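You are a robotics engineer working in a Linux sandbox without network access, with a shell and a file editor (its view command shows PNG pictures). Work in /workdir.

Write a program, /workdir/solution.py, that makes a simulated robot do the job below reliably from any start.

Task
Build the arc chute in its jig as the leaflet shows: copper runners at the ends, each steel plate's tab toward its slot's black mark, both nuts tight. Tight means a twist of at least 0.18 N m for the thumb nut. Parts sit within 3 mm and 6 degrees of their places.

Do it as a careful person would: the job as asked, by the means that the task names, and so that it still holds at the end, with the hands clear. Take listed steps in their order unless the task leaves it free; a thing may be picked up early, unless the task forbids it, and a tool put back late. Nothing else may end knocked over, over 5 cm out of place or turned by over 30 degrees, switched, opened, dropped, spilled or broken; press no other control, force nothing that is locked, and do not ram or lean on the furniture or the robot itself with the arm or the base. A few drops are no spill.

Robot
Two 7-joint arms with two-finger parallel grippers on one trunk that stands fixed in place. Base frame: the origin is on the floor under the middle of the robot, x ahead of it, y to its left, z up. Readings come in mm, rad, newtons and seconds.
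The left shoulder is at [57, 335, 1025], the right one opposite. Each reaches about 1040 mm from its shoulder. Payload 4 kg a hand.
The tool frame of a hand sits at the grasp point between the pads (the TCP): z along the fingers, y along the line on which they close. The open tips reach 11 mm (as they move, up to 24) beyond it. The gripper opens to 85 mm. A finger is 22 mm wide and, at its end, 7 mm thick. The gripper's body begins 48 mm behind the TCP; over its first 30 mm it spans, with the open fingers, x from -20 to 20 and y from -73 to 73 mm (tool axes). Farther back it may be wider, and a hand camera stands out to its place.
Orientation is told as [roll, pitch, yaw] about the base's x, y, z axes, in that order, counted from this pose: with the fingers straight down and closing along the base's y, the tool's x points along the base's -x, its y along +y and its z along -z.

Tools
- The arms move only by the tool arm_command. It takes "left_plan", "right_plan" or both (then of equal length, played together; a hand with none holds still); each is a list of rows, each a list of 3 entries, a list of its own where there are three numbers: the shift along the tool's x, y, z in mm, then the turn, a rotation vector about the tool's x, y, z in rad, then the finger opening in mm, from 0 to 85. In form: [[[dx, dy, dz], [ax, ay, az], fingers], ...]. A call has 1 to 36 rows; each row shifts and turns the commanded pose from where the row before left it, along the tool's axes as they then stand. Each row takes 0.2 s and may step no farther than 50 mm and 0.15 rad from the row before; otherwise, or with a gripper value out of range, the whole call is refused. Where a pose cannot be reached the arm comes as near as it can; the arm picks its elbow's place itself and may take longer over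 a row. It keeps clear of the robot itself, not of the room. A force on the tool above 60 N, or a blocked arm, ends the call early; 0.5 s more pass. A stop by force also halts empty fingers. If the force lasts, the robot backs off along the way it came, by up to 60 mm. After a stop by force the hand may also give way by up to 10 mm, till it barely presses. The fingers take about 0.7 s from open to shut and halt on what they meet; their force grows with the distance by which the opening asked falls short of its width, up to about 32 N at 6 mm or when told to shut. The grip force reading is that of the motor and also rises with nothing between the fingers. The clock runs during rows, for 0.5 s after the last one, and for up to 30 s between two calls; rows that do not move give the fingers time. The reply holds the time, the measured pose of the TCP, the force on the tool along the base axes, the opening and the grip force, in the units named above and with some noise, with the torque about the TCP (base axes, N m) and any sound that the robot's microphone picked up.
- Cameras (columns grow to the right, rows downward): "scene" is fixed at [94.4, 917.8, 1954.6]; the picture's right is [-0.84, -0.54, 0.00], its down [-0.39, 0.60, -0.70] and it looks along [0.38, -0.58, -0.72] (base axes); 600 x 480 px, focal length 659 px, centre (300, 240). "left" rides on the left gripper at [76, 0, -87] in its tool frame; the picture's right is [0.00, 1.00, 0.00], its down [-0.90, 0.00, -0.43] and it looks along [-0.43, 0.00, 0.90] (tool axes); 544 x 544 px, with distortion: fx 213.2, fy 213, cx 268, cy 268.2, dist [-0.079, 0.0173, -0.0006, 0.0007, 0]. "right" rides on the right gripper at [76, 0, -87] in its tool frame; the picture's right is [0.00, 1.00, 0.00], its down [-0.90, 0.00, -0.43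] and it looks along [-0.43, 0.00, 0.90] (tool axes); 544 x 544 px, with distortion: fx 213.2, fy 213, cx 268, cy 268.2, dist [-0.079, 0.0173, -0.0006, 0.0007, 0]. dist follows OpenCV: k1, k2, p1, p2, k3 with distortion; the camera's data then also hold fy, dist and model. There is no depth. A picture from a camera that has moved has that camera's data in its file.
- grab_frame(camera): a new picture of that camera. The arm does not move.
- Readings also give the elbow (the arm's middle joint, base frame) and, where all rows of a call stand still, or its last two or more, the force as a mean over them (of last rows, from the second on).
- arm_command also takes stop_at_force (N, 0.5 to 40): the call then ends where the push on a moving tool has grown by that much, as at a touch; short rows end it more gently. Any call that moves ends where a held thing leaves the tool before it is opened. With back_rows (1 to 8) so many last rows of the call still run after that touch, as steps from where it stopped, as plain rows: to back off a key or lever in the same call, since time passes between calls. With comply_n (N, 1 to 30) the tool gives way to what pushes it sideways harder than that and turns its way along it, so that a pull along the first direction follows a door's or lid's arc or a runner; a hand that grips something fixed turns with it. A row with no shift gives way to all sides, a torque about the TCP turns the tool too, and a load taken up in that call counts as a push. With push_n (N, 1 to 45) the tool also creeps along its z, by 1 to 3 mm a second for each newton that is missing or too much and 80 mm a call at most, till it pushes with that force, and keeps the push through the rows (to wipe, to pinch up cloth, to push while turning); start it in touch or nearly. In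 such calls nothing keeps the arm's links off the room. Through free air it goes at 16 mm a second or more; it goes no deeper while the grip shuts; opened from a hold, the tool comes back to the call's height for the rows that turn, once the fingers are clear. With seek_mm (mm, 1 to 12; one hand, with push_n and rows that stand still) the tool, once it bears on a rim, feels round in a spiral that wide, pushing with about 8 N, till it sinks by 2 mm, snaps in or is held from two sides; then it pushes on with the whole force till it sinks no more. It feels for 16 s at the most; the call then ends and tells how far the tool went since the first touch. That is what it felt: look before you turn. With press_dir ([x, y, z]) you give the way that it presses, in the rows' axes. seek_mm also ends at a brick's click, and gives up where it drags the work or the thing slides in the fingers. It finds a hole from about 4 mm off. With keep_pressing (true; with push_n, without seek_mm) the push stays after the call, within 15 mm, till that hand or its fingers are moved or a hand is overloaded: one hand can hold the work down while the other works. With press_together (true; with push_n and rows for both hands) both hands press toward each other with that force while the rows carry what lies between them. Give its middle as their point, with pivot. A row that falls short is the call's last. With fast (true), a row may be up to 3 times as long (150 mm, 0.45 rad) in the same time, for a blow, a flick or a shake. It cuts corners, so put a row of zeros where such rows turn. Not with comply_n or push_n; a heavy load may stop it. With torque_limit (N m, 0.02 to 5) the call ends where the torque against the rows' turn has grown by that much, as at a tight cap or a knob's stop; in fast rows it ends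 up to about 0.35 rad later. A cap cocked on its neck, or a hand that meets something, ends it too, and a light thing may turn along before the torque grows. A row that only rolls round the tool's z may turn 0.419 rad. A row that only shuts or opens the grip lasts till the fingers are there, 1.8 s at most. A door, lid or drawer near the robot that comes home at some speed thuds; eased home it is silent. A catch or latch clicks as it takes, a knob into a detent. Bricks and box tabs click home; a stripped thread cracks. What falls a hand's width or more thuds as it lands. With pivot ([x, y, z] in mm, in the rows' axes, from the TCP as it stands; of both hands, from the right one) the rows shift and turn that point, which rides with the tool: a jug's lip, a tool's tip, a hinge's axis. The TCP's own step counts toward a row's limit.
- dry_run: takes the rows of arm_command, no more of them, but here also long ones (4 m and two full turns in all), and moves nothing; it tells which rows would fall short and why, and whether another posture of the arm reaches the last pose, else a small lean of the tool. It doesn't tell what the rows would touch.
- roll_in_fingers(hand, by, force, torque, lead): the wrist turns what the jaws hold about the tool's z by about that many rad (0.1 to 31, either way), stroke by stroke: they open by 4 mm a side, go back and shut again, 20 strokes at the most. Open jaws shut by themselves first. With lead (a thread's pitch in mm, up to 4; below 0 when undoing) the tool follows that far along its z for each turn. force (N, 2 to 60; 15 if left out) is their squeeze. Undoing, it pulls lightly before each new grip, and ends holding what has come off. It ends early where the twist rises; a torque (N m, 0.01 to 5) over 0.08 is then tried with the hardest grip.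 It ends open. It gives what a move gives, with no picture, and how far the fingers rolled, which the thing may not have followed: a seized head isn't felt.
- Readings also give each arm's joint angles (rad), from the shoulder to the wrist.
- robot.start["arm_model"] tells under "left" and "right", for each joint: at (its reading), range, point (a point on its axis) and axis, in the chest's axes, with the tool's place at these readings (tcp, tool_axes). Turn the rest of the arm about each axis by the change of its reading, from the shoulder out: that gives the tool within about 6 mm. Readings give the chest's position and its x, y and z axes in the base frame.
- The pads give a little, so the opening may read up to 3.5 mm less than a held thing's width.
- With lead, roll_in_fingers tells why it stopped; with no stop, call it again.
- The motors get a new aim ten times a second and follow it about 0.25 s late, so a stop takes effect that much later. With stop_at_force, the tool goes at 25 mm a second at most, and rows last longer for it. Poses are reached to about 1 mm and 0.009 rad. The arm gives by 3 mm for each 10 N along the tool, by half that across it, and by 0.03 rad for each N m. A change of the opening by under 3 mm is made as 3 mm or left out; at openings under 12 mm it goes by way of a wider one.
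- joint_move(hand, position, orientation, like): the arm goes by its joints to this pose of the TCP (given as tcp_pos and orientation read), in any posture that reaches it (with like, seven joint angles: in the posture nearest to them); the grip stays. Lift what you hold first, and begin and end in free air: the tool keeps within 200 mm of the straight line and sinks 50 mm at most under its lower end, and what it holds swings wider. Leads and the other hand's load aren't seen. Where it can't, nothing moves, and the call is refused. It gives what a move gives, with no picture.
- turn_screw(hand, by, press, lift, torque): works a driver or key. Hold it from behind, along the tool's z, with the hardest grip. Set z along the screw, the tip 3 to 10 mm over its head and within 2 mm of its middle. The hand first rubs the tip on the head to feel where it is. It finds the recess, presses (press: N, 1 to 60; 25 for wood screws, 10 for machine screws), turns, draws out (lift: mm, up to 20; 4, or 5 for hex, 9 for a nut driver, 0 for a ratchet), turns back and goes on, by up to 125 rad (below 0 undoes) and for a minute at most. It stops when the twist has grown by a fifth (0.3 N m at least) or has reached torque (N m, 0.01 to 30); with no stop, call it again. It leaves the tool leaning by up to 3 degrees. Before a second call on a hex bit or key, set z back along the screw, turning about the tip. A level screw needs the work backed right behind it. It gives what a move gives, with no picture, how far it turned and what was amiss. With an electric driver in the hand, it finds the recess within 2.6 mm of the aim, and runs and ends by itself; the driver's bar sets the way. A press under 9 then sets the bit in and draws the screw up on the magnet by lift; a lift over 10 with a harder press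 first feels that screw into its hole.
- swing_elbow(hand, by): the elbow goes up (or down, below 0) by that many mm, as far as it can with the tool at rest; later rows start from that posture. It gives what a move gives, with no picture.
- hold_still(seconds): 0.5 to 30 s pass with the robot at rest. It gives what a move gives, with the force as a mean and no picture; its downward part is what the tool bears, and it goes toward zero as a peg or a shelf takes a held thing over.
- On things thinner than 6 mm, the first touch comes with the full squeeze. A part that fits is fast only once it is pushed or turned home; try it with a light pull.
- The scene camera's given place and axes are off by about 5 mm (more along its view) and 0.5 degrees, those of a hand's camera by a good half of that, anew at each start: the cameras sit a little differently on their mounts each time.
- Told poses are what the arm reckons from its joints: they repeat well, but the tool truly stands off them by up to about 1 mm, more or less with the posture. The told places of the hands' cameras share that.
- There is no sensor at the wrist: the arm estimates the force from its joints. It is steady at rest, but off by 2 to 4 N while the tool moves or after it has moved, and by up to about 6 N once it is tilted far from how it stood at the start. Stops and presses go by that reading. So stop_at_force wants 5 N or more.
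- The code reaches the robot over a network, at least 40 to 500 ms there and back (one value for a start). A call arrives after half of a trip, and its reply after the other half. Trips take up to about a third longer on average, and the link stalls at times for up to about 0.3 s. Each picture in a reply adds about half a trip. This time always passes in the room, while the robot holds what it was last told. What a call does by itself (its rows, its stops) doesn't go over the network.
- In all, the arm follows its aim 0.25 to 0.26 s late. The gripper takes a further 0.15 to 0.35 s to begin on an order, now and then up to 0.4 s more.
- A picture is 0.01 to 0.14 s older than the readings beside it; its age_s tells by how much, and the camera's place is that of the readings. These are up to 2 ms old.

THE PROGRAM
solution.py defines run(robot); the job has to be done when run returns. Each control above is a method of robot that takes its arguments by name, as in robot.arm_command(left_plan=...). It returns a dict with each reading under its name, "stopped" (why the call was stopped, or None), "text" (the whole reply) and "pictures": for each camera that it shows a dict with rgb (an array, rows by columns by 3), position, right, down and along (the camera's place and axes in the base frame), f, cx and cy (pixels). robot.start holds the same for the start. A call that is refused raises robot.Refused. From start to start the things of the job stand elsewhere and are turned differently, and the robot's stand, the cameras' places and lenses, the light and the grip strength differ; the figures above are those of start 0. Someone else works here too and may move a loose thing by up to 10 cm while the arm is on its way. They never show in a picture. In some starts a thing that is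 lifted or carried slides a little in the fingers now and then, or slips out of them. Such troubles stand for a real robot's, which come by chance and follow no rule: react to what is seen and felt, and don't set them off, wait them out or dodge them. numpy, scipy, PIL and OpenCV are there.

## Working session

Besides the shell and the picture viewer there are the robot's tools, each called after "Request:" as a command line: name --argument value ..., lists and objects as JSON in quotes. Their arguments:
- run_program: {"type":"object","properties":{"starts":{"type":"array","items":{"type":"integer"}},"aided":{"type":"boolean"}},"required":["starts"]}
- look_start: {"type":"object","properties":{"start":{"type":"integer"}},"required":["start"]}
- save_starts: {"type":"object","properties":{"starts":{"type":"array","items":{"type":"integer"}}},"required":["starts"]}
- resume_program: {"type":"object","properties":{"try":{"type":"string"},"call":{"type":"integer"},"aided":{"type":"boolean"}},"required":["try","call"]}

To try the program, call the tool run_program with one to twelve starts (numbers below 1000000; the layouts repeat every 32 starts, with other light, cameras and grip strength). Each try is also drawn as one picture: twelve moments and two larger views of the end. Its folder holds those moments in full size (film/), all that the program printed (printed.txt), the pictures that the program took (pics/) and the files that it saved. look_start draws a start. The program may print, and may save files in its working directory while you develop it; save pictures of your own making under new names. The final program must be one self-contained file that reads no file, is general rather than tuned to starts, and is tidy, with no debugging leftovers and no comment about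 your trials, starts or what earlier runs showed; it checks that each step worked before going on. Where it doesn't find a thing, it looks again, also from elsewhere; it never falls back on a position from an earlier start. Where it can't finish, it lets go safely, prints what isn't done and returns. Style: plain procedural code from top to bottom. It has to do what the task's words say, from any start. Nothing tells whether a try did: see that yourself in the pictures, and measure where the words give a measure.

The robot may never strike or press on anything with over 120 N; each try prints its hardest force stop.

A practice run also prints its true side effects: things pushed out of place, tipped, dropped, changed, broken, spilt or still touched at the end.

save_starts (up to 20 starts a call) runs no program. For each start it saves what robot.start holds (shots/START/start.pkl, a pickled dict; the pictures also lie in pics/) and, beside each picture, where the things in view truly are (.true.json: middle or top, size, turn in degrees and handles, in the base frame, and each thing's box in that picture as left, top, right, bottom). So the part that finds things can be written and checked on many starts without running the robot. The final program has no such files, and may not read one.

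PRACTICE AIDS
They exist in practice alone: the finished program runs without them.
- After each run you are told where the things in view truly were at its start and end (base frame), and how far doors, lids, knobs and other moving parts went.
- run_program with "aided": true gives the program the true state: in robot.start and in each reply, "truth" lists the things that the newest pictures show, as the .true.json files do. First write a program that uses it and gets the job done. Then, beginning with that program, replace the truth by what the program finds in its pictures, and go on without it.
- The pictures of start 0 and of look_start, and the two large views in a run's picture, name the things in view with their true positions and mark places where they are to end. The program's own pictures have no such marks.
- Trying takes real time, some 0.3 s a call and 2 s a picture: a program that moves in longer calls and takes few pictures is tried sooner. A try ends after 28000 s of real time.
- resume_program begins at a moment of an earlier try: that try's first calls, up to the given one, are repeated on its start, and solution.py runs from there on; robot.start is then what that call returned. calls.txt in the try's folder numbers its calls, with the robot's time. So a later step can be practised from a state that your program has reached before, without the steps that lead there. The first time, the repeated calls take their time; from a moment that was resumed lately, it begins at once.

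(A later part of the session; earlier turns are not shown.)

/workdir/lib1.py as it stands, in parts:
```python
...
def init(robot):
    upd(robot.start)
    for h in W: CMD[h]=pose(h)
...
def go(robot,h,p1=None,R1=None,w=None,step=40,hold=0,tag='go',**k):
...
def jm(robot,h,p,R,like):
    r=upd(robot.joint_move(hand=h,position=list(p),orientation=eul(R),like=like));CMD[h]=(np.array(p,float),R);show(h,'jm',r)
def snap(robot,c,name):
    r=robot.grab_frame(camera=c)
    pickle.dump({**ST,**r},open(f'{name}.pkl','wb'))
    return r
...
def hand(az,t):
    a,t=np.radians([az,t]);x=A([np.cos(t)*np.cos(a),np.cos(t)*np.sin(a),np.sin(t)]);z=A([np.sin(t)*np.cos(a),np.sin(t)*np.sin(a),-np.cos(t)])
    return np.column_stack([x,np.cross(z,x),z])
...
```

View /workdir/v/a.png

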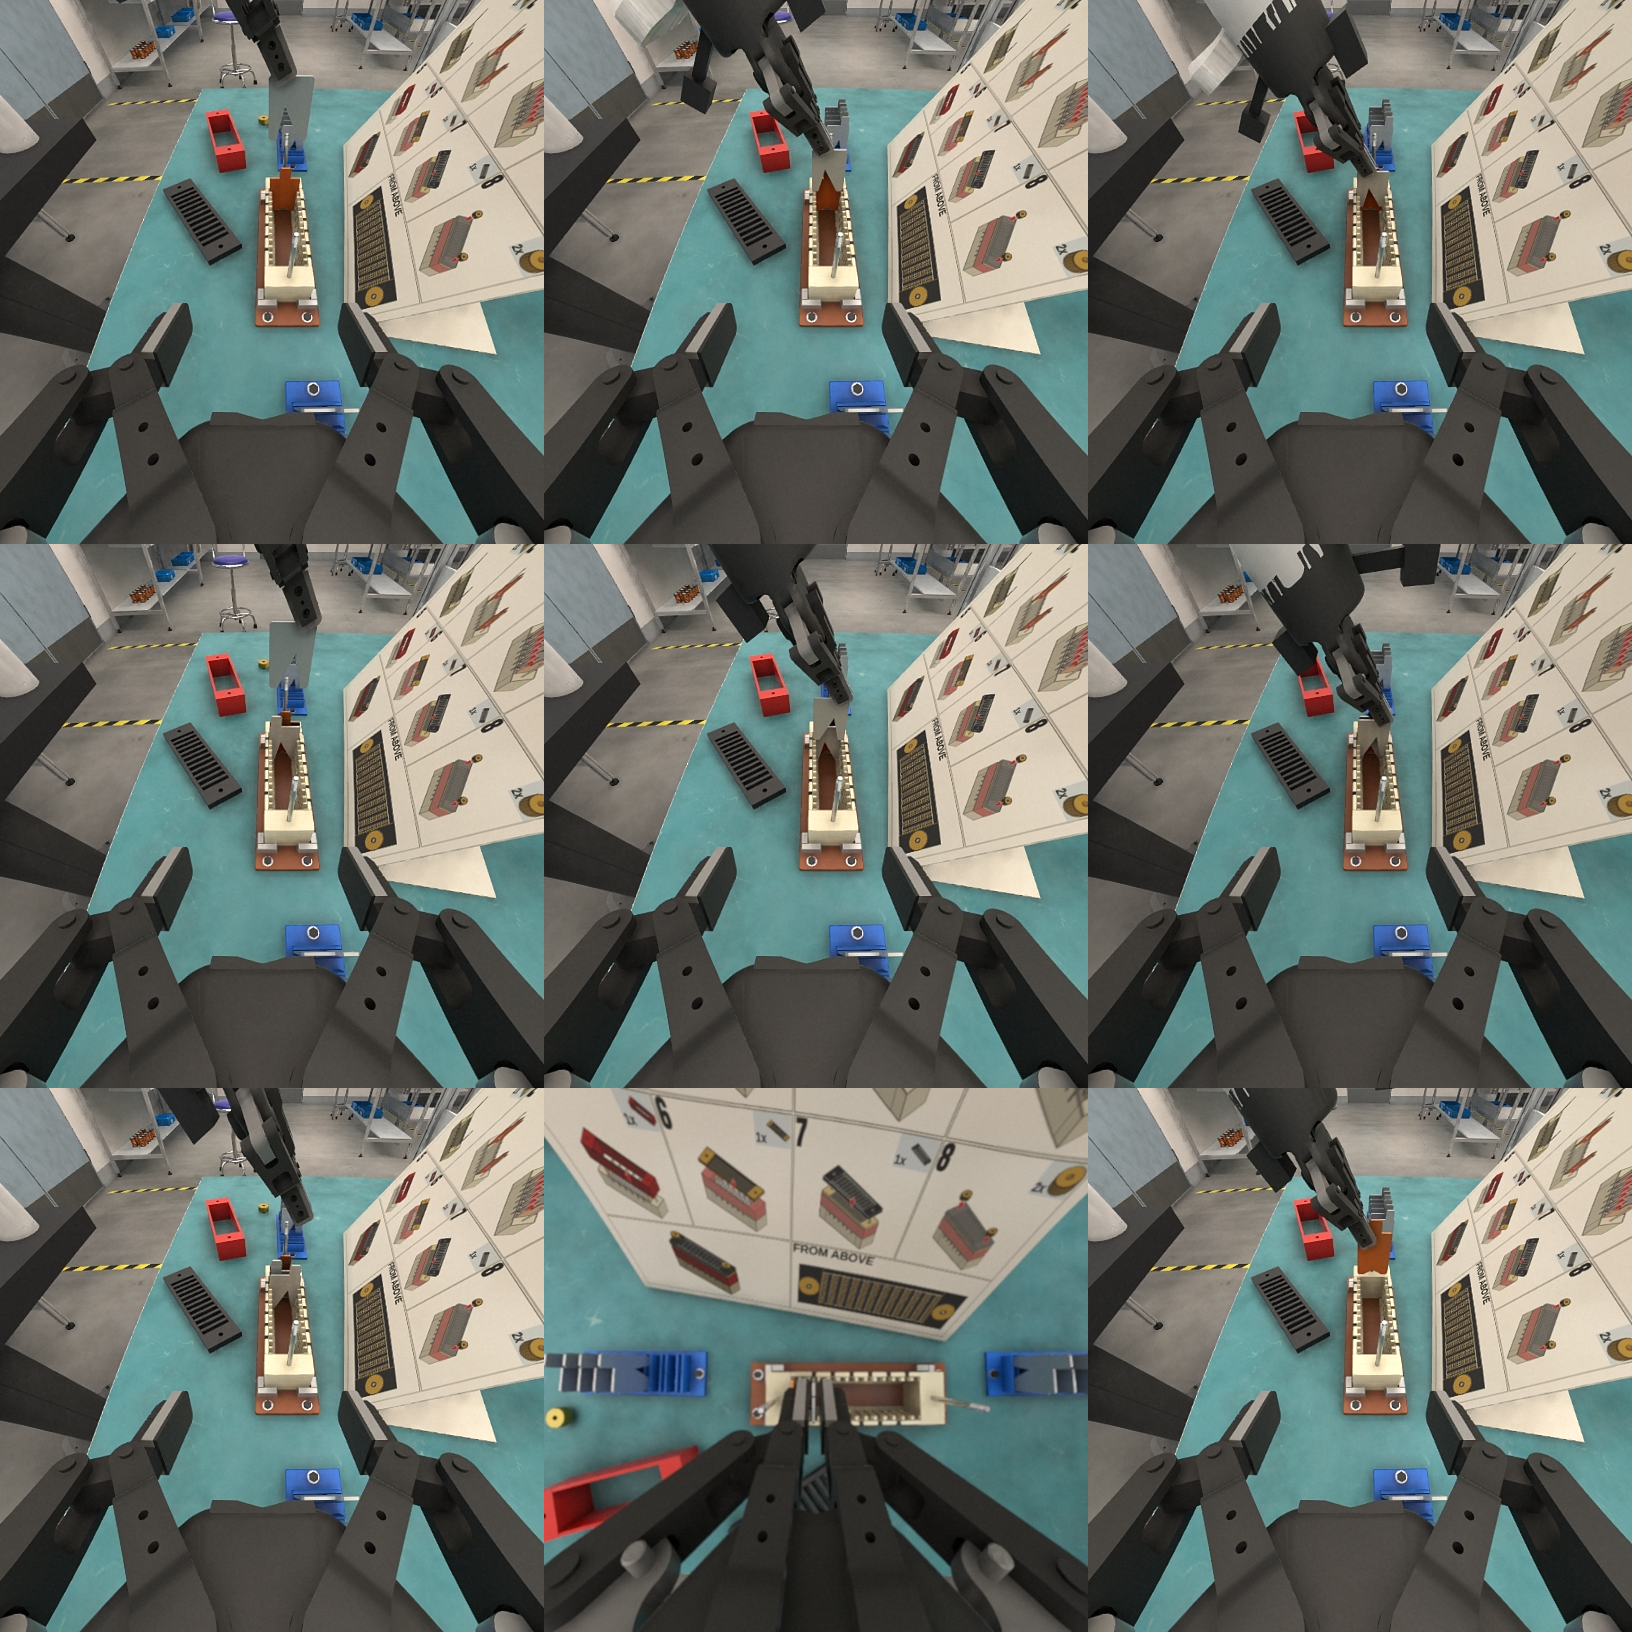

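```bash
cd /workdir; cat lib1.py > solution.py; cat >> solution.py <<'EOF'
def run(robot):
    init(robot)
    H=(('left',1),('right',-1))
    for h,s in H: jm(robot,h,[510,270*s,1080],hand(0,25),[0.1,0.4,0,1.4,0,0.9,0])
    for h,s in H: r=snap(robot,h,h+'_s')
    sh=np.mean([t['centre'][1] for t in r['truth'] if t['name']=='arc runner']);print('shift',sh)
    for h,s in H:
        go(robot,h,[700,280*s+sh,900],hand(0,30),hold=1);snap(robot,h,h+'_r')
        go(robot,h,[685,sh,905],hand(0,35),hold=1);snap(robot,h,h+'_j0')
        go(robot,h,[715,sh+20*s,905],hand(-90*s,35),hold=1);snap(robot,h,h+'_j1')
        go(robot,h,[700,sh+170*s,895],hand(-90*s,57),w=30,hold=1);snap(robot,h,h+'_w')
        go(robot,h,[600,sh+350*s,950])
EOF
```

```text
(no output)
```

Request:
run_program --starts '[0,1,2,3,4,5,6,7,8,9,10,11]' --aided true

```text
start 0: the program ran to its end; ended at 39 s after 22 calls; force stops 0; side effects: none; picture: runs/012_start0/film.png
truly, at the start (base frame, mm): arc runner middle [750.0, 345.0, 784.0], turned -90.0 degrees; splitter plate middle [750.0, 323.0, 784.0], turned -90.0 degrees; splitter plate middle [750.0, 301.0, 784.0], turned -90.0 degrees; splitter plate middle [750.0, 281.0, 784.0], turned -90.0 degrees; splitter plate middle [750.0, 259.0, 784.0], turned -90.0 degrees; splitter plate middle [750.0, 237.0, 784.0], turned -90.0 degrees; splitter plate middle [750.0, 215.0, 784.0], turned -90.0 degrees; splitter plate middle [750.0, -213.0, 784.0], turned -90.0 degrees; splitter plate middle [750.0, -235.0, 784.0], turned -90.0 degrees; splitter plate middle [750.0, -257.0, 784.0], turned -90.0 degrees; splitter plate middle [750.0, -281.0, 784.0], turned -90.0 degrees; splitter plate middle [750.0, -301.0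, 784.0], turned -90.0 degrees; splitter plate middle [750.0, -325.0, 784.0], turned -90.0 degrees; arc runner middle [750.0, -345.0, 784.0], turned -90.0 degrees; chute hood middle [603.0, 284.0, 759.0], turned 106.0 degrees; flame filter middle [842.0, -453.0, 744.0], turned -131.0 degrees
truly, at the end (base frame, mm): arc runner middle [750.0, 345.0, 784.0], turned -90.0 degrees; splitter plate middle [750.0, 323.0, 784.0], turned -90.0 degrees; splitter plate middle [750.0, 301.0, 784.0], turned -90.0 degrees; splitter plate middle [750.0, 281.0, 784.0], turned -90.0 degrees; splitter plate middle [750.0, 259.0, 784.0], turned -90.0 degrees; splitter plate middle [750.0, 237.0, 784.0], turned -90.0 degrees; splitter plate middle [750.0, 215.0, 784.0], turned -90.0 degrees; splitter plate middle [750.0, -213.0, 784.0], turned -90.0 degrees; splitter plate middle [750.0, -235.0, 784.0], turned -90.0 degrees; splitter plate middle [750.0, -257.0, 784.0], turned -90.0 degrees; splitter plate middle [750.0, -281.0, 784.0], turned -90.0 degrees; splitter plate middle [750.0, -301.0, 784.0], turned -90.0 degrees; splitter plate middle [750.0, -325.0, 784.0], turned -90.0 degrees; arc runner middle [750.0, -345.0, 784.0], turned -90.0 degrees; chute hood middle [603.0, 284.0, 759.0], turned 106.0 degrees; flame filter middle [842.0, -453.0, 744.0], turned -131.0 degrees
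jm         t=6.7 p=[ 510.5  269.7 1080.3] err=[ 0.5 -0.3  0.3] rot=[-0.   -0.67 -1.59] F=[-0.1, 0.6, -0.3] T=[-0.21, 0.16, -0.17] w=85.3 g=0.0  []
jm         t=13.6 p=[ 509.9 -269.7 1079.7] err=[-0.1  0.3 -0.3] rot=[1.81 0.33 3.44] F=[0.1, -0.2, 0.5] T=[0.1, -0.02, -0.12] w=85.3 g=0.0  []
shift 0.0
go         t=15.9 p=[699.5 279.9 899.2] err=[-0.5 -0.1 -0.8] rot=[ 1.73 -0.4  -0.59] F=[-0.4, 0.5, 1.2] T=[-0.11, 0.33, -0.18] w=85.3 g=0.0  []
go         t=18.5 p=[684.6  -0.5 905. ] err=[-0.4 -0.5  0. ] rot=[-2.46  1.86 -0.13] F=[0.2, 0.6, 0.3] T=[-0.05, 0.2, -0.26] w=85.3 g=0.0  []
go         t=21.8 p=[714.6  20.1 905.1] err=[-0.4  0.1  0.1] rot=[-0.13  0.   -1.8 ] F=[1.4, 0.2, -0.1] T=[-0.01, 0.23, -0.35] w=85.3 g=0.0  []
go         t=23.6 p=[699.6 170.4 894.7] err=[-0.4  0.4 -0.3] rot=[-3.16 -1.09  4.88] F=[2.2, 0.2, -1.8] T=[-0.15, 0.29, -0.59] w=29.9 g=0.1  []
go         t=26.2 p=[600.5 348.7 949.9] err=[ 0.5 -1.3 -0.1] rot=[-1.16 -0.    1.2 ] F=[3.0, 0.4, -1.9] T=[-0.13, 0.04, -0.48] w=29.9 g=0.0  []
go         t=28.4 p=[ 700.1 -280.   899.2] err=[ 0.1  0.  -0.8] rot=[ 0.   -1.4   1.59] F=[0.6, -0.2, 0.9] T=[0.13, 0.1, -0.12] w=85.3 g=0.1  []
go         t=31.0 p=[685.1   0.8 904.9] err=[ 0.1  0.8 -0.1] rot=[-0.82  1.86  1.02] F=[0.0, -0.4, -0.8] T=[0.13, -0.18, -0.1] w=85.3 g=0.0  []
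go         t=34.3 p=[715.  -19.2 904.5] err=[ 0.   0.8 -0.5] rot=[0.13 1.64 0.94] F=[0.8, -0.3, 0.1] T=[0.17, 0.09, 0.0] w=85.3 g=0.1  []
go         t=35.9 p=[ 700.1 -170.7  894.8] err=[ 0.1 -0.7 -0.2] rot=[ 2.17 -2.71  1.6 ] F=[0.8, -1.1, 0.3] T=[0.17, 0.05, -0.1] w=29.9 g=0.0  []
go         t=38.6 p=[ 600.2 -349.6  950. ] err=[0.2 0.4 0. ] rot=[ 0.17 -1.63  2.28] F=[-0.2, -0.6, -0.7] T=[0.34, -0.07, -0.13] w=29.9 g=0.1  []

start 1: the program ran to its end; ended at 40 s after 22 calls; force stops 0; side effects: none; picture: runs/012_start1/film.png
truly, at the start (base frame, mm): arc runner middle [750.0, 395.0, 784.0], turned -90.0 degrees; splitter plate middle [750.0, 373.0, 784.0], turned -90.0 degrees; splitter plate middle [750.0, 351.0, 784.0], turned -90.0 degrees; splitter plate middle [750.0, 331.0, 784.0], turned -90.0 degrees; splitter plate middle [750.0, 309.0, 784.0], turned -90.0 degrees; splitter plate middle [750.0, 287.0, 784.0], turned -90.0 degrees; splitter plate middle [750.0, 265.0, 784.0], turned -90.0 degrees; splitter plate middle [750.0, -163.0, 784.0], turned -90.0 degrees; splitter plate middle [750.0, -185.0, 784.0], turned -90.0 degrees; splitter plate middle [750.0, -207.0, 784.0], turned -90.0 degrees; splitter plate middle [750.0, -231.0, 784.0], turned -90.0 degrees; splitter plate middle [750.0, -251.0, 784.0], turned -90.0 degrees; splitter plate middle [750.0, -275.0, 784.0], turned -90.0 degrees; arc runner middle [750.0, -295.0, 784.0], turned -90.0 degrees; chute hood middle [603.0, 260.0, 759.0], turned 65.0 degrees; flame filter middle [624.0, -269.0, 744.0], turned -90.0 degrees
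truly, at the end (base frame, mm): arc runner middle [750.0, 395.0, 784.0], turned -90.0 degrees; splitter plate middle [750.0, 373.0, 784.0], turned -90.0 degrees; splitter plate middle [750.0, 351.0, 784.0], turned -90.0 degrees; splitter plate middle [750.0, 331.0, 784.0], turned -90.0 degrees; splitter plate middle [750.0, 309.0, 784.0], turned -90.0 degrees; splitter plate middle [750.0, 287.0, 784.0], turned -90.0 degrees; splitter plate middle [750.0, 265.0, 784.0], turned -90.0 degrees; splitter plate middle [750.0, -163.0, 784.0], turned -90.0 degrees; splitter plate middle [750.0, -185.0, 784.0], turned -90.0 degrees; splitter plate middle [750.0, -207.0, 784.0], turned -90.0 degrees; splitter plate middle [750.0, -231.0, 784.0], turned -90.0 degrees; splitter plate middle [750.0, -251.0, 784.0], turned -90.0 degrees; splitter plate middle [750.0, -275.0, 784.0], turned -90.0 degrees; arc runner middle [750.0, -295.0, 784.0], turned -90.0 degrees; chute hood middle [603.0, 260.0, 759.0], turned 65.0 degrees; flame filter middle [624.0, -269.0, 744.0], turned -90.0 degrees
jm         t=6.7 p=[ 509.7  269.8 1080.5] err=[-0.3 -0.2  0.5] rot=[-3.63  0.33 -0.1 ] F=[-0.3, -0.4, 0.6] T=[0.1, -0.17, 0.0] w=85.1 g=0.0  []
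jm         t=13.7 p=[ 509.7 -270.1 1079.5] err=[-0.3 -0.1 -0.5] rot=[ 0.   -3.67  0.41] F=[0.8, -1.7, 0.4] T=[-0.03, 0.05, 0.03] w=85.1 g=0.0  []
shift 50.0
go         t=16.4 p=[700.4 329.4 899. ] err=[ 0.4 -0.6 -1. ] rot=[-3.47  1.59  1.6 ] F=[-1.9, -1.0, -1.4] T=[0.05, -0.28, -0.02] w=85.1 g=0.0  []
go         t=19.2 p=[685.2  50.4 904.7] err=[ 0.2  0.4 -0.3] rot=[-1.64 -1.14  0.44] F=[-1.0, -1.3, 0.2] T=[0.21, -0.06, 0.1] w=85.1 g=0.1  []
go         t=22.6 p=[714.5  70.7 904.7] err=[-0.5  0.7 -0.3] rot=[-0.14  2.46 -0.52] F=[-0.9, 0.4, -0.5] T=[-0.16, -0.08, -0.06] w=85.1 g=0.0  []
go         t=24.7 p=[699.8 220.5 895.1] err=[-0.2  0.5  0.1] rot=[ 1.83 -3.82  4.07] F=[-3.2, -2.0, -2.4] T=[-0.23, -0.25, 0.07] w=30.1 g=0.2  []
go         t=27.5 p=[600.1 399.8 949.9] err=[ 0.1 -0.2 -0.1] rot=[-0.17  2.18  0.85] F=[-2.4, -1.6, -2.8] T=[-0.34, -0.28, -0.05] w=30.1 g=0.1  []
go         t=29.9 p=[ 699.8 -230.4  899.6] err=[-0.2 -0.4 -0.4] rot=[-0.   -0.4  -1.59] F=[1.2, -1.6, 0.5] T=[0.01, 0.18, -0.02] w=85.1 g=0.0  []
go         t=32.6 p=[685.   50.4 905.2] err=[0.  0.4 0.2] rot=[ 4.1  -0.14 -0.72] F=[1.3, -2.8, 1.1] T=[0.24, 0.2, 0.18] w=85.1 g=0.0  []
go         t=36.0 p=[714.3  29.9 904.6] err=[-0.7 -0.1 -0.4] rot=[-1.87 -0.    1.8 ] F=[0.8, -0.9, -0.2] T=[0.19, 0.11, 0.26] w=85.1 g=0.1  []
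go         t=37.9 p=[ 699.7 -120.8  895.2] err=[-0.3 -0.8  0.2] rot=[-0.83  1.09 -5.53] F=[0.1, -2.4, 1.1] T=[-0.11, 0.04, 0.35] w=30.4 g=0.1  []
go         t=40.1 p=[ 599.1 -300.5  950.4] err=[-0.9 -0.5  0.4] rot=[-1.83  1.1  -5.53] F=[1.4, -2.3, 1.5] T=[0.01, 0.33, 0.56] w=30.4 g=0.0  []

start 2: the program ran to its end; ended at 43 s after 22 calls; force stops 0; side effects: none; picture: runs/012_start2/film.png
truly, at the start (base frame, mm): arc runner middle [750.0, 345.0, 784.0], turned -90.0 degrees; splitter plate middle [750.0, 323.0, 784.0], turned -90.0 degrees; splitter plate middle [750.0, 301.0, 784.0], turned -90.0 degrees; splitter plate middle [750.0, 281.0, 784.0], turned -90.0 degrees; splitter plate middle [750.0, 259.0, 784.0], turned -90.0 degrees; splitter plate middle [750.0, 237.0, 784.0], turned -90.0 degrees; splitter plate middle [750.0, 215.0, 784.0], turned -90.0 degrees; splitter plate middle [750.0, -213.0, 784.0], turned -90.0 degrees; splitter plate middle [750.0, -235.0, 784.0], turned -90.0 degrees; splitter plate middle [750.0, -257.0, 784.0], turned -90.0 degrees; splitter plate middle [750.0, -281.0, 784.0], turned -90.0 degrees; splitter plate middle [750.0, -301.0, 784.0], turned -90.0 degrees; splitter plate middle [750.0, -325.0, 784.0], turned -90.0 degrees; arc runner middle [750.0, -345.0, 784.0], turned -90.0 degrees; chute hood middle [670.0, 531.0, 759.0], turned 157.0 degrees; flame filter middle [608.0, -116.0, 744.0], turned -112.0 degrees
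truly, at the end (base frame, mm): arc runner middle [750.0, 345.0, 784.0], turned -90.0 degrees; splitter plate middle [750.0, 323.0, 784.0], turned -90.0 degrees; splitter plate middle [750.0, 301.0, 784.0], turned -90.0 degrees; splitter plate middle [750.0, 281.0, 784.0], turned -90.0 degrees; splitter plate middle [750.0, 259.0, 784.0], turned -90.0 degrees; splitter plate middle [750.0, 237.0, 784.0], turned -90.0 degrees; splitter plate middle [750.0, 215.0, 784.0], turned -90.0 degrees; splitter plate middle [750.0, -213.0, 784.0], turned -90.0 degrees; splitter plate middle [750.0, -235.0, 784.0], turned -90.0 degrees; splitter plate middle [750.0, -257.0, 784.0], turned -90.0 degrees; splitter plate middle [750.0, -281.0, 784.0], turned -90.0 degrees; splitter plate middle [750.0, -301.0, 784.0], turned -90.0 degrees; splitter plate middle [750.0, -325.0, 784.0], turned -90.0 degrees; arc runner middle [750.0, -345.0, 784.0], turned -90.0 degrees; chute hood middle [670.0, 531.0, 759.0], turned 157.0 degrees; flame filter middle [608.0, -116.0, 744.0], turned -112.0 degrees
jm         t=8.9 p=[ 509.8  270.3 1079.7] err=[-0.2  0.3 -0.3] rot=[ 3.62 -1.68 -4.9 ] F=[1.9, 0.9, -0.8] T=[-0.1, -0.15, 0.0] w=85.2 g=0.0  []
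jm         t=15.9 p=[ 509.5 -270.1 1080. ] err=[-0.5 -0.1  0. ] rot=[-3.62  1.34 -5.28] F=[0.6, -1.0, 0.9] T=[0.16, 0.1, 0.12] w=85.2 g=0.1  []
shift 0.0
go         t=18.8 p=[699.8 279.8 899.6] err=[-0.2 -0.2 -0.4] rot=[-1.73  0.6  -0.59] F=[1.1, 1.0, -0.1] T=[-0.14, -0.13, 0.07] w=85.2 g=0.1  []
go         t=21.6 p=[684.5  -0.2 905. ] err=[-0.5 -0.2  0. ] rot=[ 1.64 -0.14 -0.45] F=[1.9, 2.2, -1.5] T=[-0.31, 0.02, -0.22] w=85.2 g=0.1  []
go         t=25.1 p=[714.8  19.3 905. ] err=[-0.2 -0.7  0. ] rot=[-1.14 -1.64 -2.65] F=[1.4, -0.1, 1.5] T=[0.01, -0.07, -0.02] w=85.2 g=0.0  []
go         t=26.9 p=[699.9 169.9 894.9] err=[-0.1 -0.1 -0.1] rot=[-3.17 -2.71  0.4 ] F=[2.8, 0.4, -0.9] T=[-0.22, 0.07, -0.46] w=30.4 g=0.0  []
go         t=29.8 p=[599.7 349.2 949.4] err=[-0.3 -0.8 -0.6] rot=[-2.17 -3.26  1.24] F=[3.2, -0.3, -0.4] T=[-0.17, 0.15, -0.45] w=30.4 g=0.0  []
go         t=32.0 p=[ 699.9 -279.9  899.4] err=[-0.1  0.1 -0.6] rot=[0.87 1.6  2.09] F=[0.7, -1.0, 0.9] T=[-0.03, -0.04, 0.2] w=85.2 g=0.0  []
go         t=34.9 p=[684.9   0.5 904.9] err=[-0.1  0.5 -0.1] rot=[-1.65  3.86  2.45] F=[0.5, 0.0, 3.1] T=[-0.06, 0.32, 0.05] w=85.2 g=0.1  []
go         t=38.3 p=[714.5 -19.5 905. ] err=[-0.5  0.5  0. ] rot=[ 2.14 -1.64  0.65] F=[0.7, 0.7, 2.9] T=[-0.34, -0.23, 0.28] w=85.2 g=0.2  []
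go         t=40.2 p=[ 699.8 -170.6  894.6] err=[-0.2 -0.6 -0.4] rot=[ 2.16 -0.   -0.2 ] F=[0.0, 0.7, 5.3] T=[-0.64, -0.18, 0.23] w=29.6 g=0.0  []
go         t=43.0 p=[ 599.4 -350.   949.2] err=[-0.6  0.  -0.8] rot=[ 0.16 -0.   -0.2 ] F=[1.1, 1.6, 3.8] T=[-0.73, -0.01, 0.58] w=29.6 g=0.0  []

start 3: the program ran to its end; ended at 42 s after 22 calls; force stops 0; side effects: none; picture: runs/012_start3/film.png
truly, at the start (base frame, mm): arc runner middle [750.0, 345.0, 784.0], turned -90.0 degrees; splitter plate middle [750.0, 323.0, 784.0], turned -90.0 degrees; splitter plate middle [750.0, 301.0, 784.0], turned -90.0 degrees; splitter plate middle [750.0, 281.0, 784.0], turned -90.0 degrees; splitter plate middle [750.0, 259.0, 784.0], turned -90.0 degrees; splitter plate middle [750.0, 237.0, 784.0], turned -90.0 degrees; splitter plate middle [750.0, 215.0, 784.0], turned -90.0 degrees; splitter plate middle [750.0, -213.0, 784.0], turned -90.0 degrees; splitter plate middle [750.0, -235.0, 784.0], turned -90.0 degrees; splitter plate middle [750.0, -257.0, 784.0], turned -90.0 degrees; splitter plate middle [750.0, -281.0, 784.0], turned -90.0 degrees; splitter plate middle [750.0, -301.0, 784.0], turned -90.0 degrees; splitter plate middle [750.0, -325.0, 784.0], turned -90.0 degrees; arc runner middle [750.0, -345.0, 784.0], turned -90.0 degrees; chute hood middle [595.0, 368.0, 759.0], turned 155.0 degrees; flame filter middle [648.0, -235.0, 744.0], turned -87.0 degrees
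truly, at the end (base frame, mm): arc runner middle [750.0, 345.0, 784.0], turned -90.0 degrees; splitter plate middle [750.0, 323.0, 784.0], turned -90.0 degrees; splitter plate middle [750.0, 301.0, 784.0], turned -90.0 degrees; splitter plate middle [750.0, 281.0, 784.0], turned -90.0 degrees; splitter plate middle [750.0, 259.0, 784.0], turned -90.0 degrees; splitter plate middle [750.0, 237.0, 784.0], turned -90.0 degrees; splitter plate middle [750.0, 215.0, 784.0], turned -90.0 degrees; splitter plate middle [750.0, -213.0, 784.0], turned -90.0 degrees; splitter plate middle [750.0, -235.0, 784.0], turned -90.0 degrees; splitter plate middle [750.0, -257.0, 784.0], turned -90.0 degrees; splitter plate middle [750.0, -281.0, 784.0], turned -90.0 degrees; splitter plate middle [750.0, -301.0, 784.0], turned -90.0 degrees; splitter plate middle [750.0, -325.0, 784.0], turned -90.0 degrees; arc runner middle [750.0, -345.0, 784.0], turned -90.0 degrees; chute hood middle [595.0, 368.0, 759.0], turned 155.0 degrees; flame filter middle [648.0, -235.0, 744.0], turned -87.0 degrees
jm         t=6.8 p=[ 509.8  270.1 1080.3] err=[-0.2  0.1  0.3] rot=[1.81 2.33 2.44] F=[0.5, 1.3, 0.8] T=[0.17, 0.09, -0.07] w=85.2 g=0.2  []
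jm         t=15.6 p=[ 510.3 -270.  1079.8] err=[ 0.3  0.  -0.2] rot=[-2.72 -0.67  0.32] F=[0.4, 0.5, 1.4] T=[-0.12, 0.19, 0.27] w=85.2 g=0.0  []
shift 0.0
go         t=18.3 p=[699.7 279.3 899.1] err=[-0.3 -0.7 -0.9] rot=[-3.47  3.6  -2.4 ] F=[0.1, 1.4, 1.1] T=[0.17, -0.03, 0.03] w=85.2 g=0.1  []
go         t=21.1 p=[684.6  -0.5 904.9] err=[-0.4 -0.5 -0.1] rot=[-1.64  1.87 -2.74] F=[0.6, 1.2, 0.6] T=[0.21, 0.13, -0.14] w=85.2 g=0.0  []
go         t=24.6 p=[714.9  19.6 904.6] err=[-0.1 -0.4 -0.4] rot=[-0.14 -1.64 -2.65] F=[-1.7, 0.6, 0.7] T=[-0.04, -0.49, 0.19] w=85.2 g=0.1  []
go         t=27.2 p=[700.2 168.8 895.2] err=[ 0.2 -1.2  0.2] rot=[ 1.84 -1.09  1.88] F=[-1.5, 1.9, -0.7] T=[-0.14, -0.47, 0.44] w=30.4 g=0.1  []
go         t=29.2 p=[599.6 349.6 949.7] err=[-0.4 -0.4 -0.3] rot=[ 1.84 -2.73  2.39] F=[-0.5, 0.9, -1.0] T=[-0.05, -0.47, 0.2] w=30.4 g=0.0  []
go         t=31.5 p=[ 699.8 -279.9  899.4] err=[-0.2  0.1 -0.6] rot=[-1.73 -0.4  -1.41] F=[0.6, 0.1, 1.6] T=[-0.07, 0.29, 0.26] w=85.2 g=0.1  []
go         t=34.1 p=[684.9   0.4 905.1] err=[-0.1  0.4  0.1] rot=[-1.64 -0.14  2.45] F=[0.8, -0.8, 0.9] T=[0.19, 0.25, 0.3] w=85.2 g=0.0  []
go         t=37.6 p=[714.6 -19.4 904.9] err=[-0.4  0.6 -0.1] rot=[ 3.14  2.45 -0.48] F=[-0.8, -0.5, -2.7] T=[0.38, -0.13, 0.08] w=85.2 g=0.1  []
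go         t=39.6 p=[ 699.9 -170.3  895.6] err=[-0.1 -0.3  0.6] rot=[-1.84 -1.09 -1.88] F=[-0.2, -2.5, -1.3] T=[0.41, 0.02, 0.12] w=29.4 g=0.1  []
go         t=42.4 p=[ 599.1 -350.   949.5] err=[-0.9  0.  -0.5] rot=[-3.84 -1.09 -1.88] F=[0.9, -1.1, -1.1] T=[0.25, 0.13, 0.07] w=29.4 g=0.0  []

start 4: the program ran to its end; ended at 43 s after 22 calls; force stops 0; side effects: none; picture: runs/012_start4/film.png
truly, at the start (base frame, mm): arc runner middle [750.0, 345.0, 784.0], turned -90.0 degrees; splitter plate middle [750.0, 323.0, 784.0], turned -90.0 degrees; splitter plate middle [750.0, 301.0, 784.0], turned -90.0 degrees; splitter plate middle [750.0, 281.0, 784.0], turned -90.0 degrees; splitter plate middle [750.0, 259.0, 784.0], turned -90.0 degrees; splitter plate middle [750.0, 237.0, 784.0], turned -90.0 degrees; splitter plate middle [750.0, 215.0, 784.0], turned -90.0 degrees; splitter plate middle [750.0, -213.0, 784.0], turned -90.0 degrees; splitter plate middle [750.0, -235.0, 784.0], turned -90.0 degrees; splitter plate middle [750.0, -257.0, 784.0], turned -90.0 degrees; splitter plate middle [750.0, -281.0, 784.0], turned -90.0 degrees; splitter plate middle [750.0, -301.0, 784.0], turned -90.0 degrees; splitter plate middle [750.0, -325.0, 784.0], turned -90.0 degrees; arc runner middle [750.0, -345.0, 784.0], turned -90.0 degrees; chute hood middle [571.0, 265.0, 759.0], turned -119.0 degrees; flame filter middle [604.0, -262.0, 744.0], turned -13.0 degrees
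truly, at the end (base frame, mm): arc runner middle [750.0, 345.0, 784.0], turned -90.0 degrees; splitter plate middle [750.0, 323.0, 784.0], turned -90.0 degrees; splitter plate middle [750.0, 301.0, 784.0], turned -90.0 degrees; splitter plate middle [750.0, 281.0, 784.0], turned -90.0 degrees; splitter plate middle [750.0, 259.0, 784.0], turned -90.0 degrees; splitter plate middle [750.0, 237.0, 784.0], turned -90.0 degrees; splitter plate middle [750.0, 215.0, 784.0], turned -90.0 degrees; splitter plate middle [750.0, -213.0, 784.0], turned -90.0 degrees; splitter plate middle [750.0, -235.0, 784.0], turned -90.0 degrees; splitter plate middle [750.0, -257.0, 784.0], turned -90.0 degrees; splitter plate middle [750.0, -281.0, 784.0], turned -90.0 degrees; splitter plate middle [750.0, -301.0, 784.0], turned -90.0 degrees; splitter plate middle [750.0, -325.0, 784.0], turned -90.0 degrees; arc runner middle [750.0, -345.0, 784.0], turned -90.0 degrees; chute hood middle [571.0, 265.0, 759.0], turned -119.0 degrees; flame filter middle [604.0, -262.0, 744.0], turned -13.0 degrees
jm         t=6.8 p=[ 509.6  269.5 1080.1] err=[-0.4 -0.5  0.1] rot=[-1.81  0.33 -0.44] F=[0.5, -2.5, -0.2] T=[0.1, 0.21, 0.29] w=85.2 g=0.1  []
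jm         t=13.9 p=[ 510.  -270.5 1080.1] err=[ 0.  -0.5  0.1] rot=[-0.    0.33  3.59] F=[1.3, -0.7, 1.0] T=[-0.05, 0.2, -0.18] w=85.2 g=0.0  []
shift 0.0
go         t=17.0 p=[700.1 279.7 899.7] err=[ 0.1 -0.3 -0.3] rot=[ 1.74  3.6  -0.6 ] F=[0.0, -2.8, 0.4] T=[0.14, 0.04, 0.38] w=85.2 g=0.1  []
go         t=20.1 p=[684.4   0.  905. ] err=[-0.6  0.   0. ] rot=[-1.64 -0.14  0.45] F=[-0.1, -3.3, 0.3] T=[0.13, -0.02, 0.54] w=85.2 g=0.0  []
go         t=23.8 p=[715.   19.8 904.9] err=[ 0.  -0.2 -0.1] rot=[ 1.87  0.82 -4.37] F=[0.3, -2.6, -0.3] T=[0.17, 0.0, 0.02] w=85.2 g=0.0  []
go         t=26.7 p=[700.1 169.3 895.2] err=[ 0.1 -0.7  0.2] rot=[-2.17 -3.8   1.08] F=[0.2, -2.7, -1.9] T=[-0.13, -0.2, -0.1] w=30.0 g=0.0  []
go         t=29.0 p=[599.1 349.7 950.5] err=[-0.9 -0.3  0.5] rot=[-1.17 -2.72  0.4 ] F=[-0.5, -3.1, -3.3] T=[-0.21, -0.1, 0.0] w=30.0 g=0.0  []
go         t=31.4 p=[ 699.6 -279.7  899.3] err=[-0.4  0.3 -0.7] rot=[-3.47  3.59  1.6 ] F=[1.2, -0.5, 1.3] T=[-0.05, 0.2, -0.08] w=85.2 g=0.1  []
go         t=34.5 p=[684.9   0.4 904.8] err=[-0.1  0.4 -0.2] rot=[-0.    3.87  0.41] F=[1.0, -1.1, 0.2] T=[0.05, 0.01, -0.05] w=85.2 g=0.0  []
go         t=38.2 p=[714.6 -20.  904.7] err=[-0.4  0.  -0.3] rot=[0.14 3.28 0.09] F=[1.3, 1.6, 0.1] T=[-0.2, 0.28, 0.0] w=85.2 g=0.2  []
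go         t=40.6 p=[ 699.6 -169.7  895.2] err=[-0.4  0.3  0.2] rot=[-1.82 -3.83  2.93] F=[0.8, 1.2, 0.3] T=[-0.3, 0.22, 0.16] w=30.0 g=0.0  []
go         t=43.3 p=[ 599.2 -349.9  949.7] err=[-0.8  0.1 -0.3] rot=[ 0.16  1.09 -0.53] F=[2.0, -0.1, 0.2] T=[-0.04, 0.19, 0.1] w=30.0 g=0.1  []

start 5: the program ran to its end; ended at 42 s after 22 calls; force stops 0; side effects: none; picture: runs/012_start5/film.png
truly, at the start (base frame, mm): arc runner middle [750.0, 345.0, 784.0], turned -90.0 degrees; splitter plate middle [750.0, 323.0, 784.0], turned -90.0 degrees; splitter plate middle [750.0, 301.0, 784.0], turned -90.0 degrees; splitter plate middle [750.0, 281.0, 784.0], turned -90.0 degrees; splitter plate middle [750.0, 259.0, 784.0], turned -90.0 degrees; splitter plate middle [750.0, 237.0, 784.0], turned -90.0 degrees; splitter plate middle [750.0, 215.0, 784.0], turned -90.0 degrees; splitter plate middle [750.0, -213.0, 784.0], turned -90.0 degrees; splitter plate middle [750.0, -235.0, 784.0], turned -90.0 degrees; splitter plate middle [750.0, -257.0, 784.0], turned -90.0 degrees; splitter plate middle [750.0, -281.0, 784.0], turned -90.0 degrees; splitter plate middle [750.0, -301.0, 784.0], turned -90.0 degrees; splitter plate middle [750.0, -325.0, 784.0], turned -90.0 degrees; arc runner middle [750.0, -345.0, 784.0], turned -90.0 degrees; chute hood middle [593.0, 238.0, 759.0], turned 32.0 degrees; flame filter middle [551.0, -319.0, 744.0], turned -77.0 degrees
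truly, at the end (base frame, mm): arc runner middle [750.0, 345.0, 784.0], turned -90.0 degrees; splitter plate middle [750.0, 323.0, 784.0], turned -90.0 degrees; splitter plate middle [750.0, 301.0, 784.0], turned -90.0 degrees; splitter plate middle [750.0, 281.0, 784.0], turned -90.0 degrees; splitter plate middle [750.0, 259.0, 784.0], turned -90.0 degrees; splitter plate middle [750.0, 237.0, 784.0], turned -90.0 degrees; splitter plate middle [750.0, 215.0, 784.0], turned -90.0 degrees; splitter plate middle [750.0, -213.0, 784.0], turned -90.0 degrees; splitter plate middle [750.0, -235.0, 784.0], turned -90.0 degrees; splitter plate middle [750.0, -257.0, 784.0], turned -90.0 degrees; splitter plate middle [750.0, -281.0, 784.0], turned -90.0 degrees; splitter plate middle [750.0, -301.0, 784.0], turned -90.0 degrees; splitter plate middle [750.0, -325.0, 784.0], turned -90.0 degrees; arc runner middle [750.0, -345.0, 784.0], turned -90.0 degrees; chute hood middle [593.0, 238.0, 759.0], turned 32.0 degrees; flame filter middle [551.0, -319.0, 744.0], turned -77.0 degrees
jm         t=6.8 p=[ 510.   269.7 1079.8] err=[ 0.  -0.3 -0.2] rot=[3.63 0.33 1.28] F=[2.2, 0.1, 1.1] T=[-0.09, 0.37, -0.33] w=85.1 g=0.0  []
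jm         t=13.8 p=[ 509.6 -269.8 1080.4] err=[-0.4  0.2  0.4] rot=[-2.72 -0.67  0.32] F=[0.9, -1.3, -1.0] T=[0.04, -0.09, 0.08] w=85.1 g=0.1  []
shift 0.0
go         t=16.8 p=[699.8 280.  899.7] err=[-0.2  0.  -0.3] rot=[-0.    3.6   1.59] F=[-1.0, 0.9, 0.9] T=[0.0, -0.09, -0.29] w=85.1 g=0.1  []
go         t=19.6 p=[684.7  -0.4 905. ] err=[-0.3 -0.4  0. ] rot=[-3.28  1.87 -2.7 ] F=[-0.3, 0.5, 0.5] T=[-0.32, 0.28, -0.27] w=85.1 g=0.0  []
go         t=23.2 p=[714.5  19.7 904.5] err=[-0.5 -0.3 -0.5] rot=[-2.13 -0.    2.2 ] F=[-0.3, 0.0, -0.6] T=[0.03, -0.2, -0.18] w=85.1 g=0.0  []
go         t=25.3 p=[700.3 170.6 895. ] err=[0.3 0.6 0. ] rot=[-2.16 -0.    1.2 ] F=[0.8, -0.7, -0.2] T=[0.06, 0.02, -0.24] w=30.0 g=0.0  []
go         t=28.2 p=[600.  349.8 949.5] err=[ 0.  -0.2 -0.5] rot=[-3.17  2.17 -0.15] F=[0.7, 0.3, -0.7] T=[-0.07, -0.05, -0.24] w=30.0 g=0.0  []
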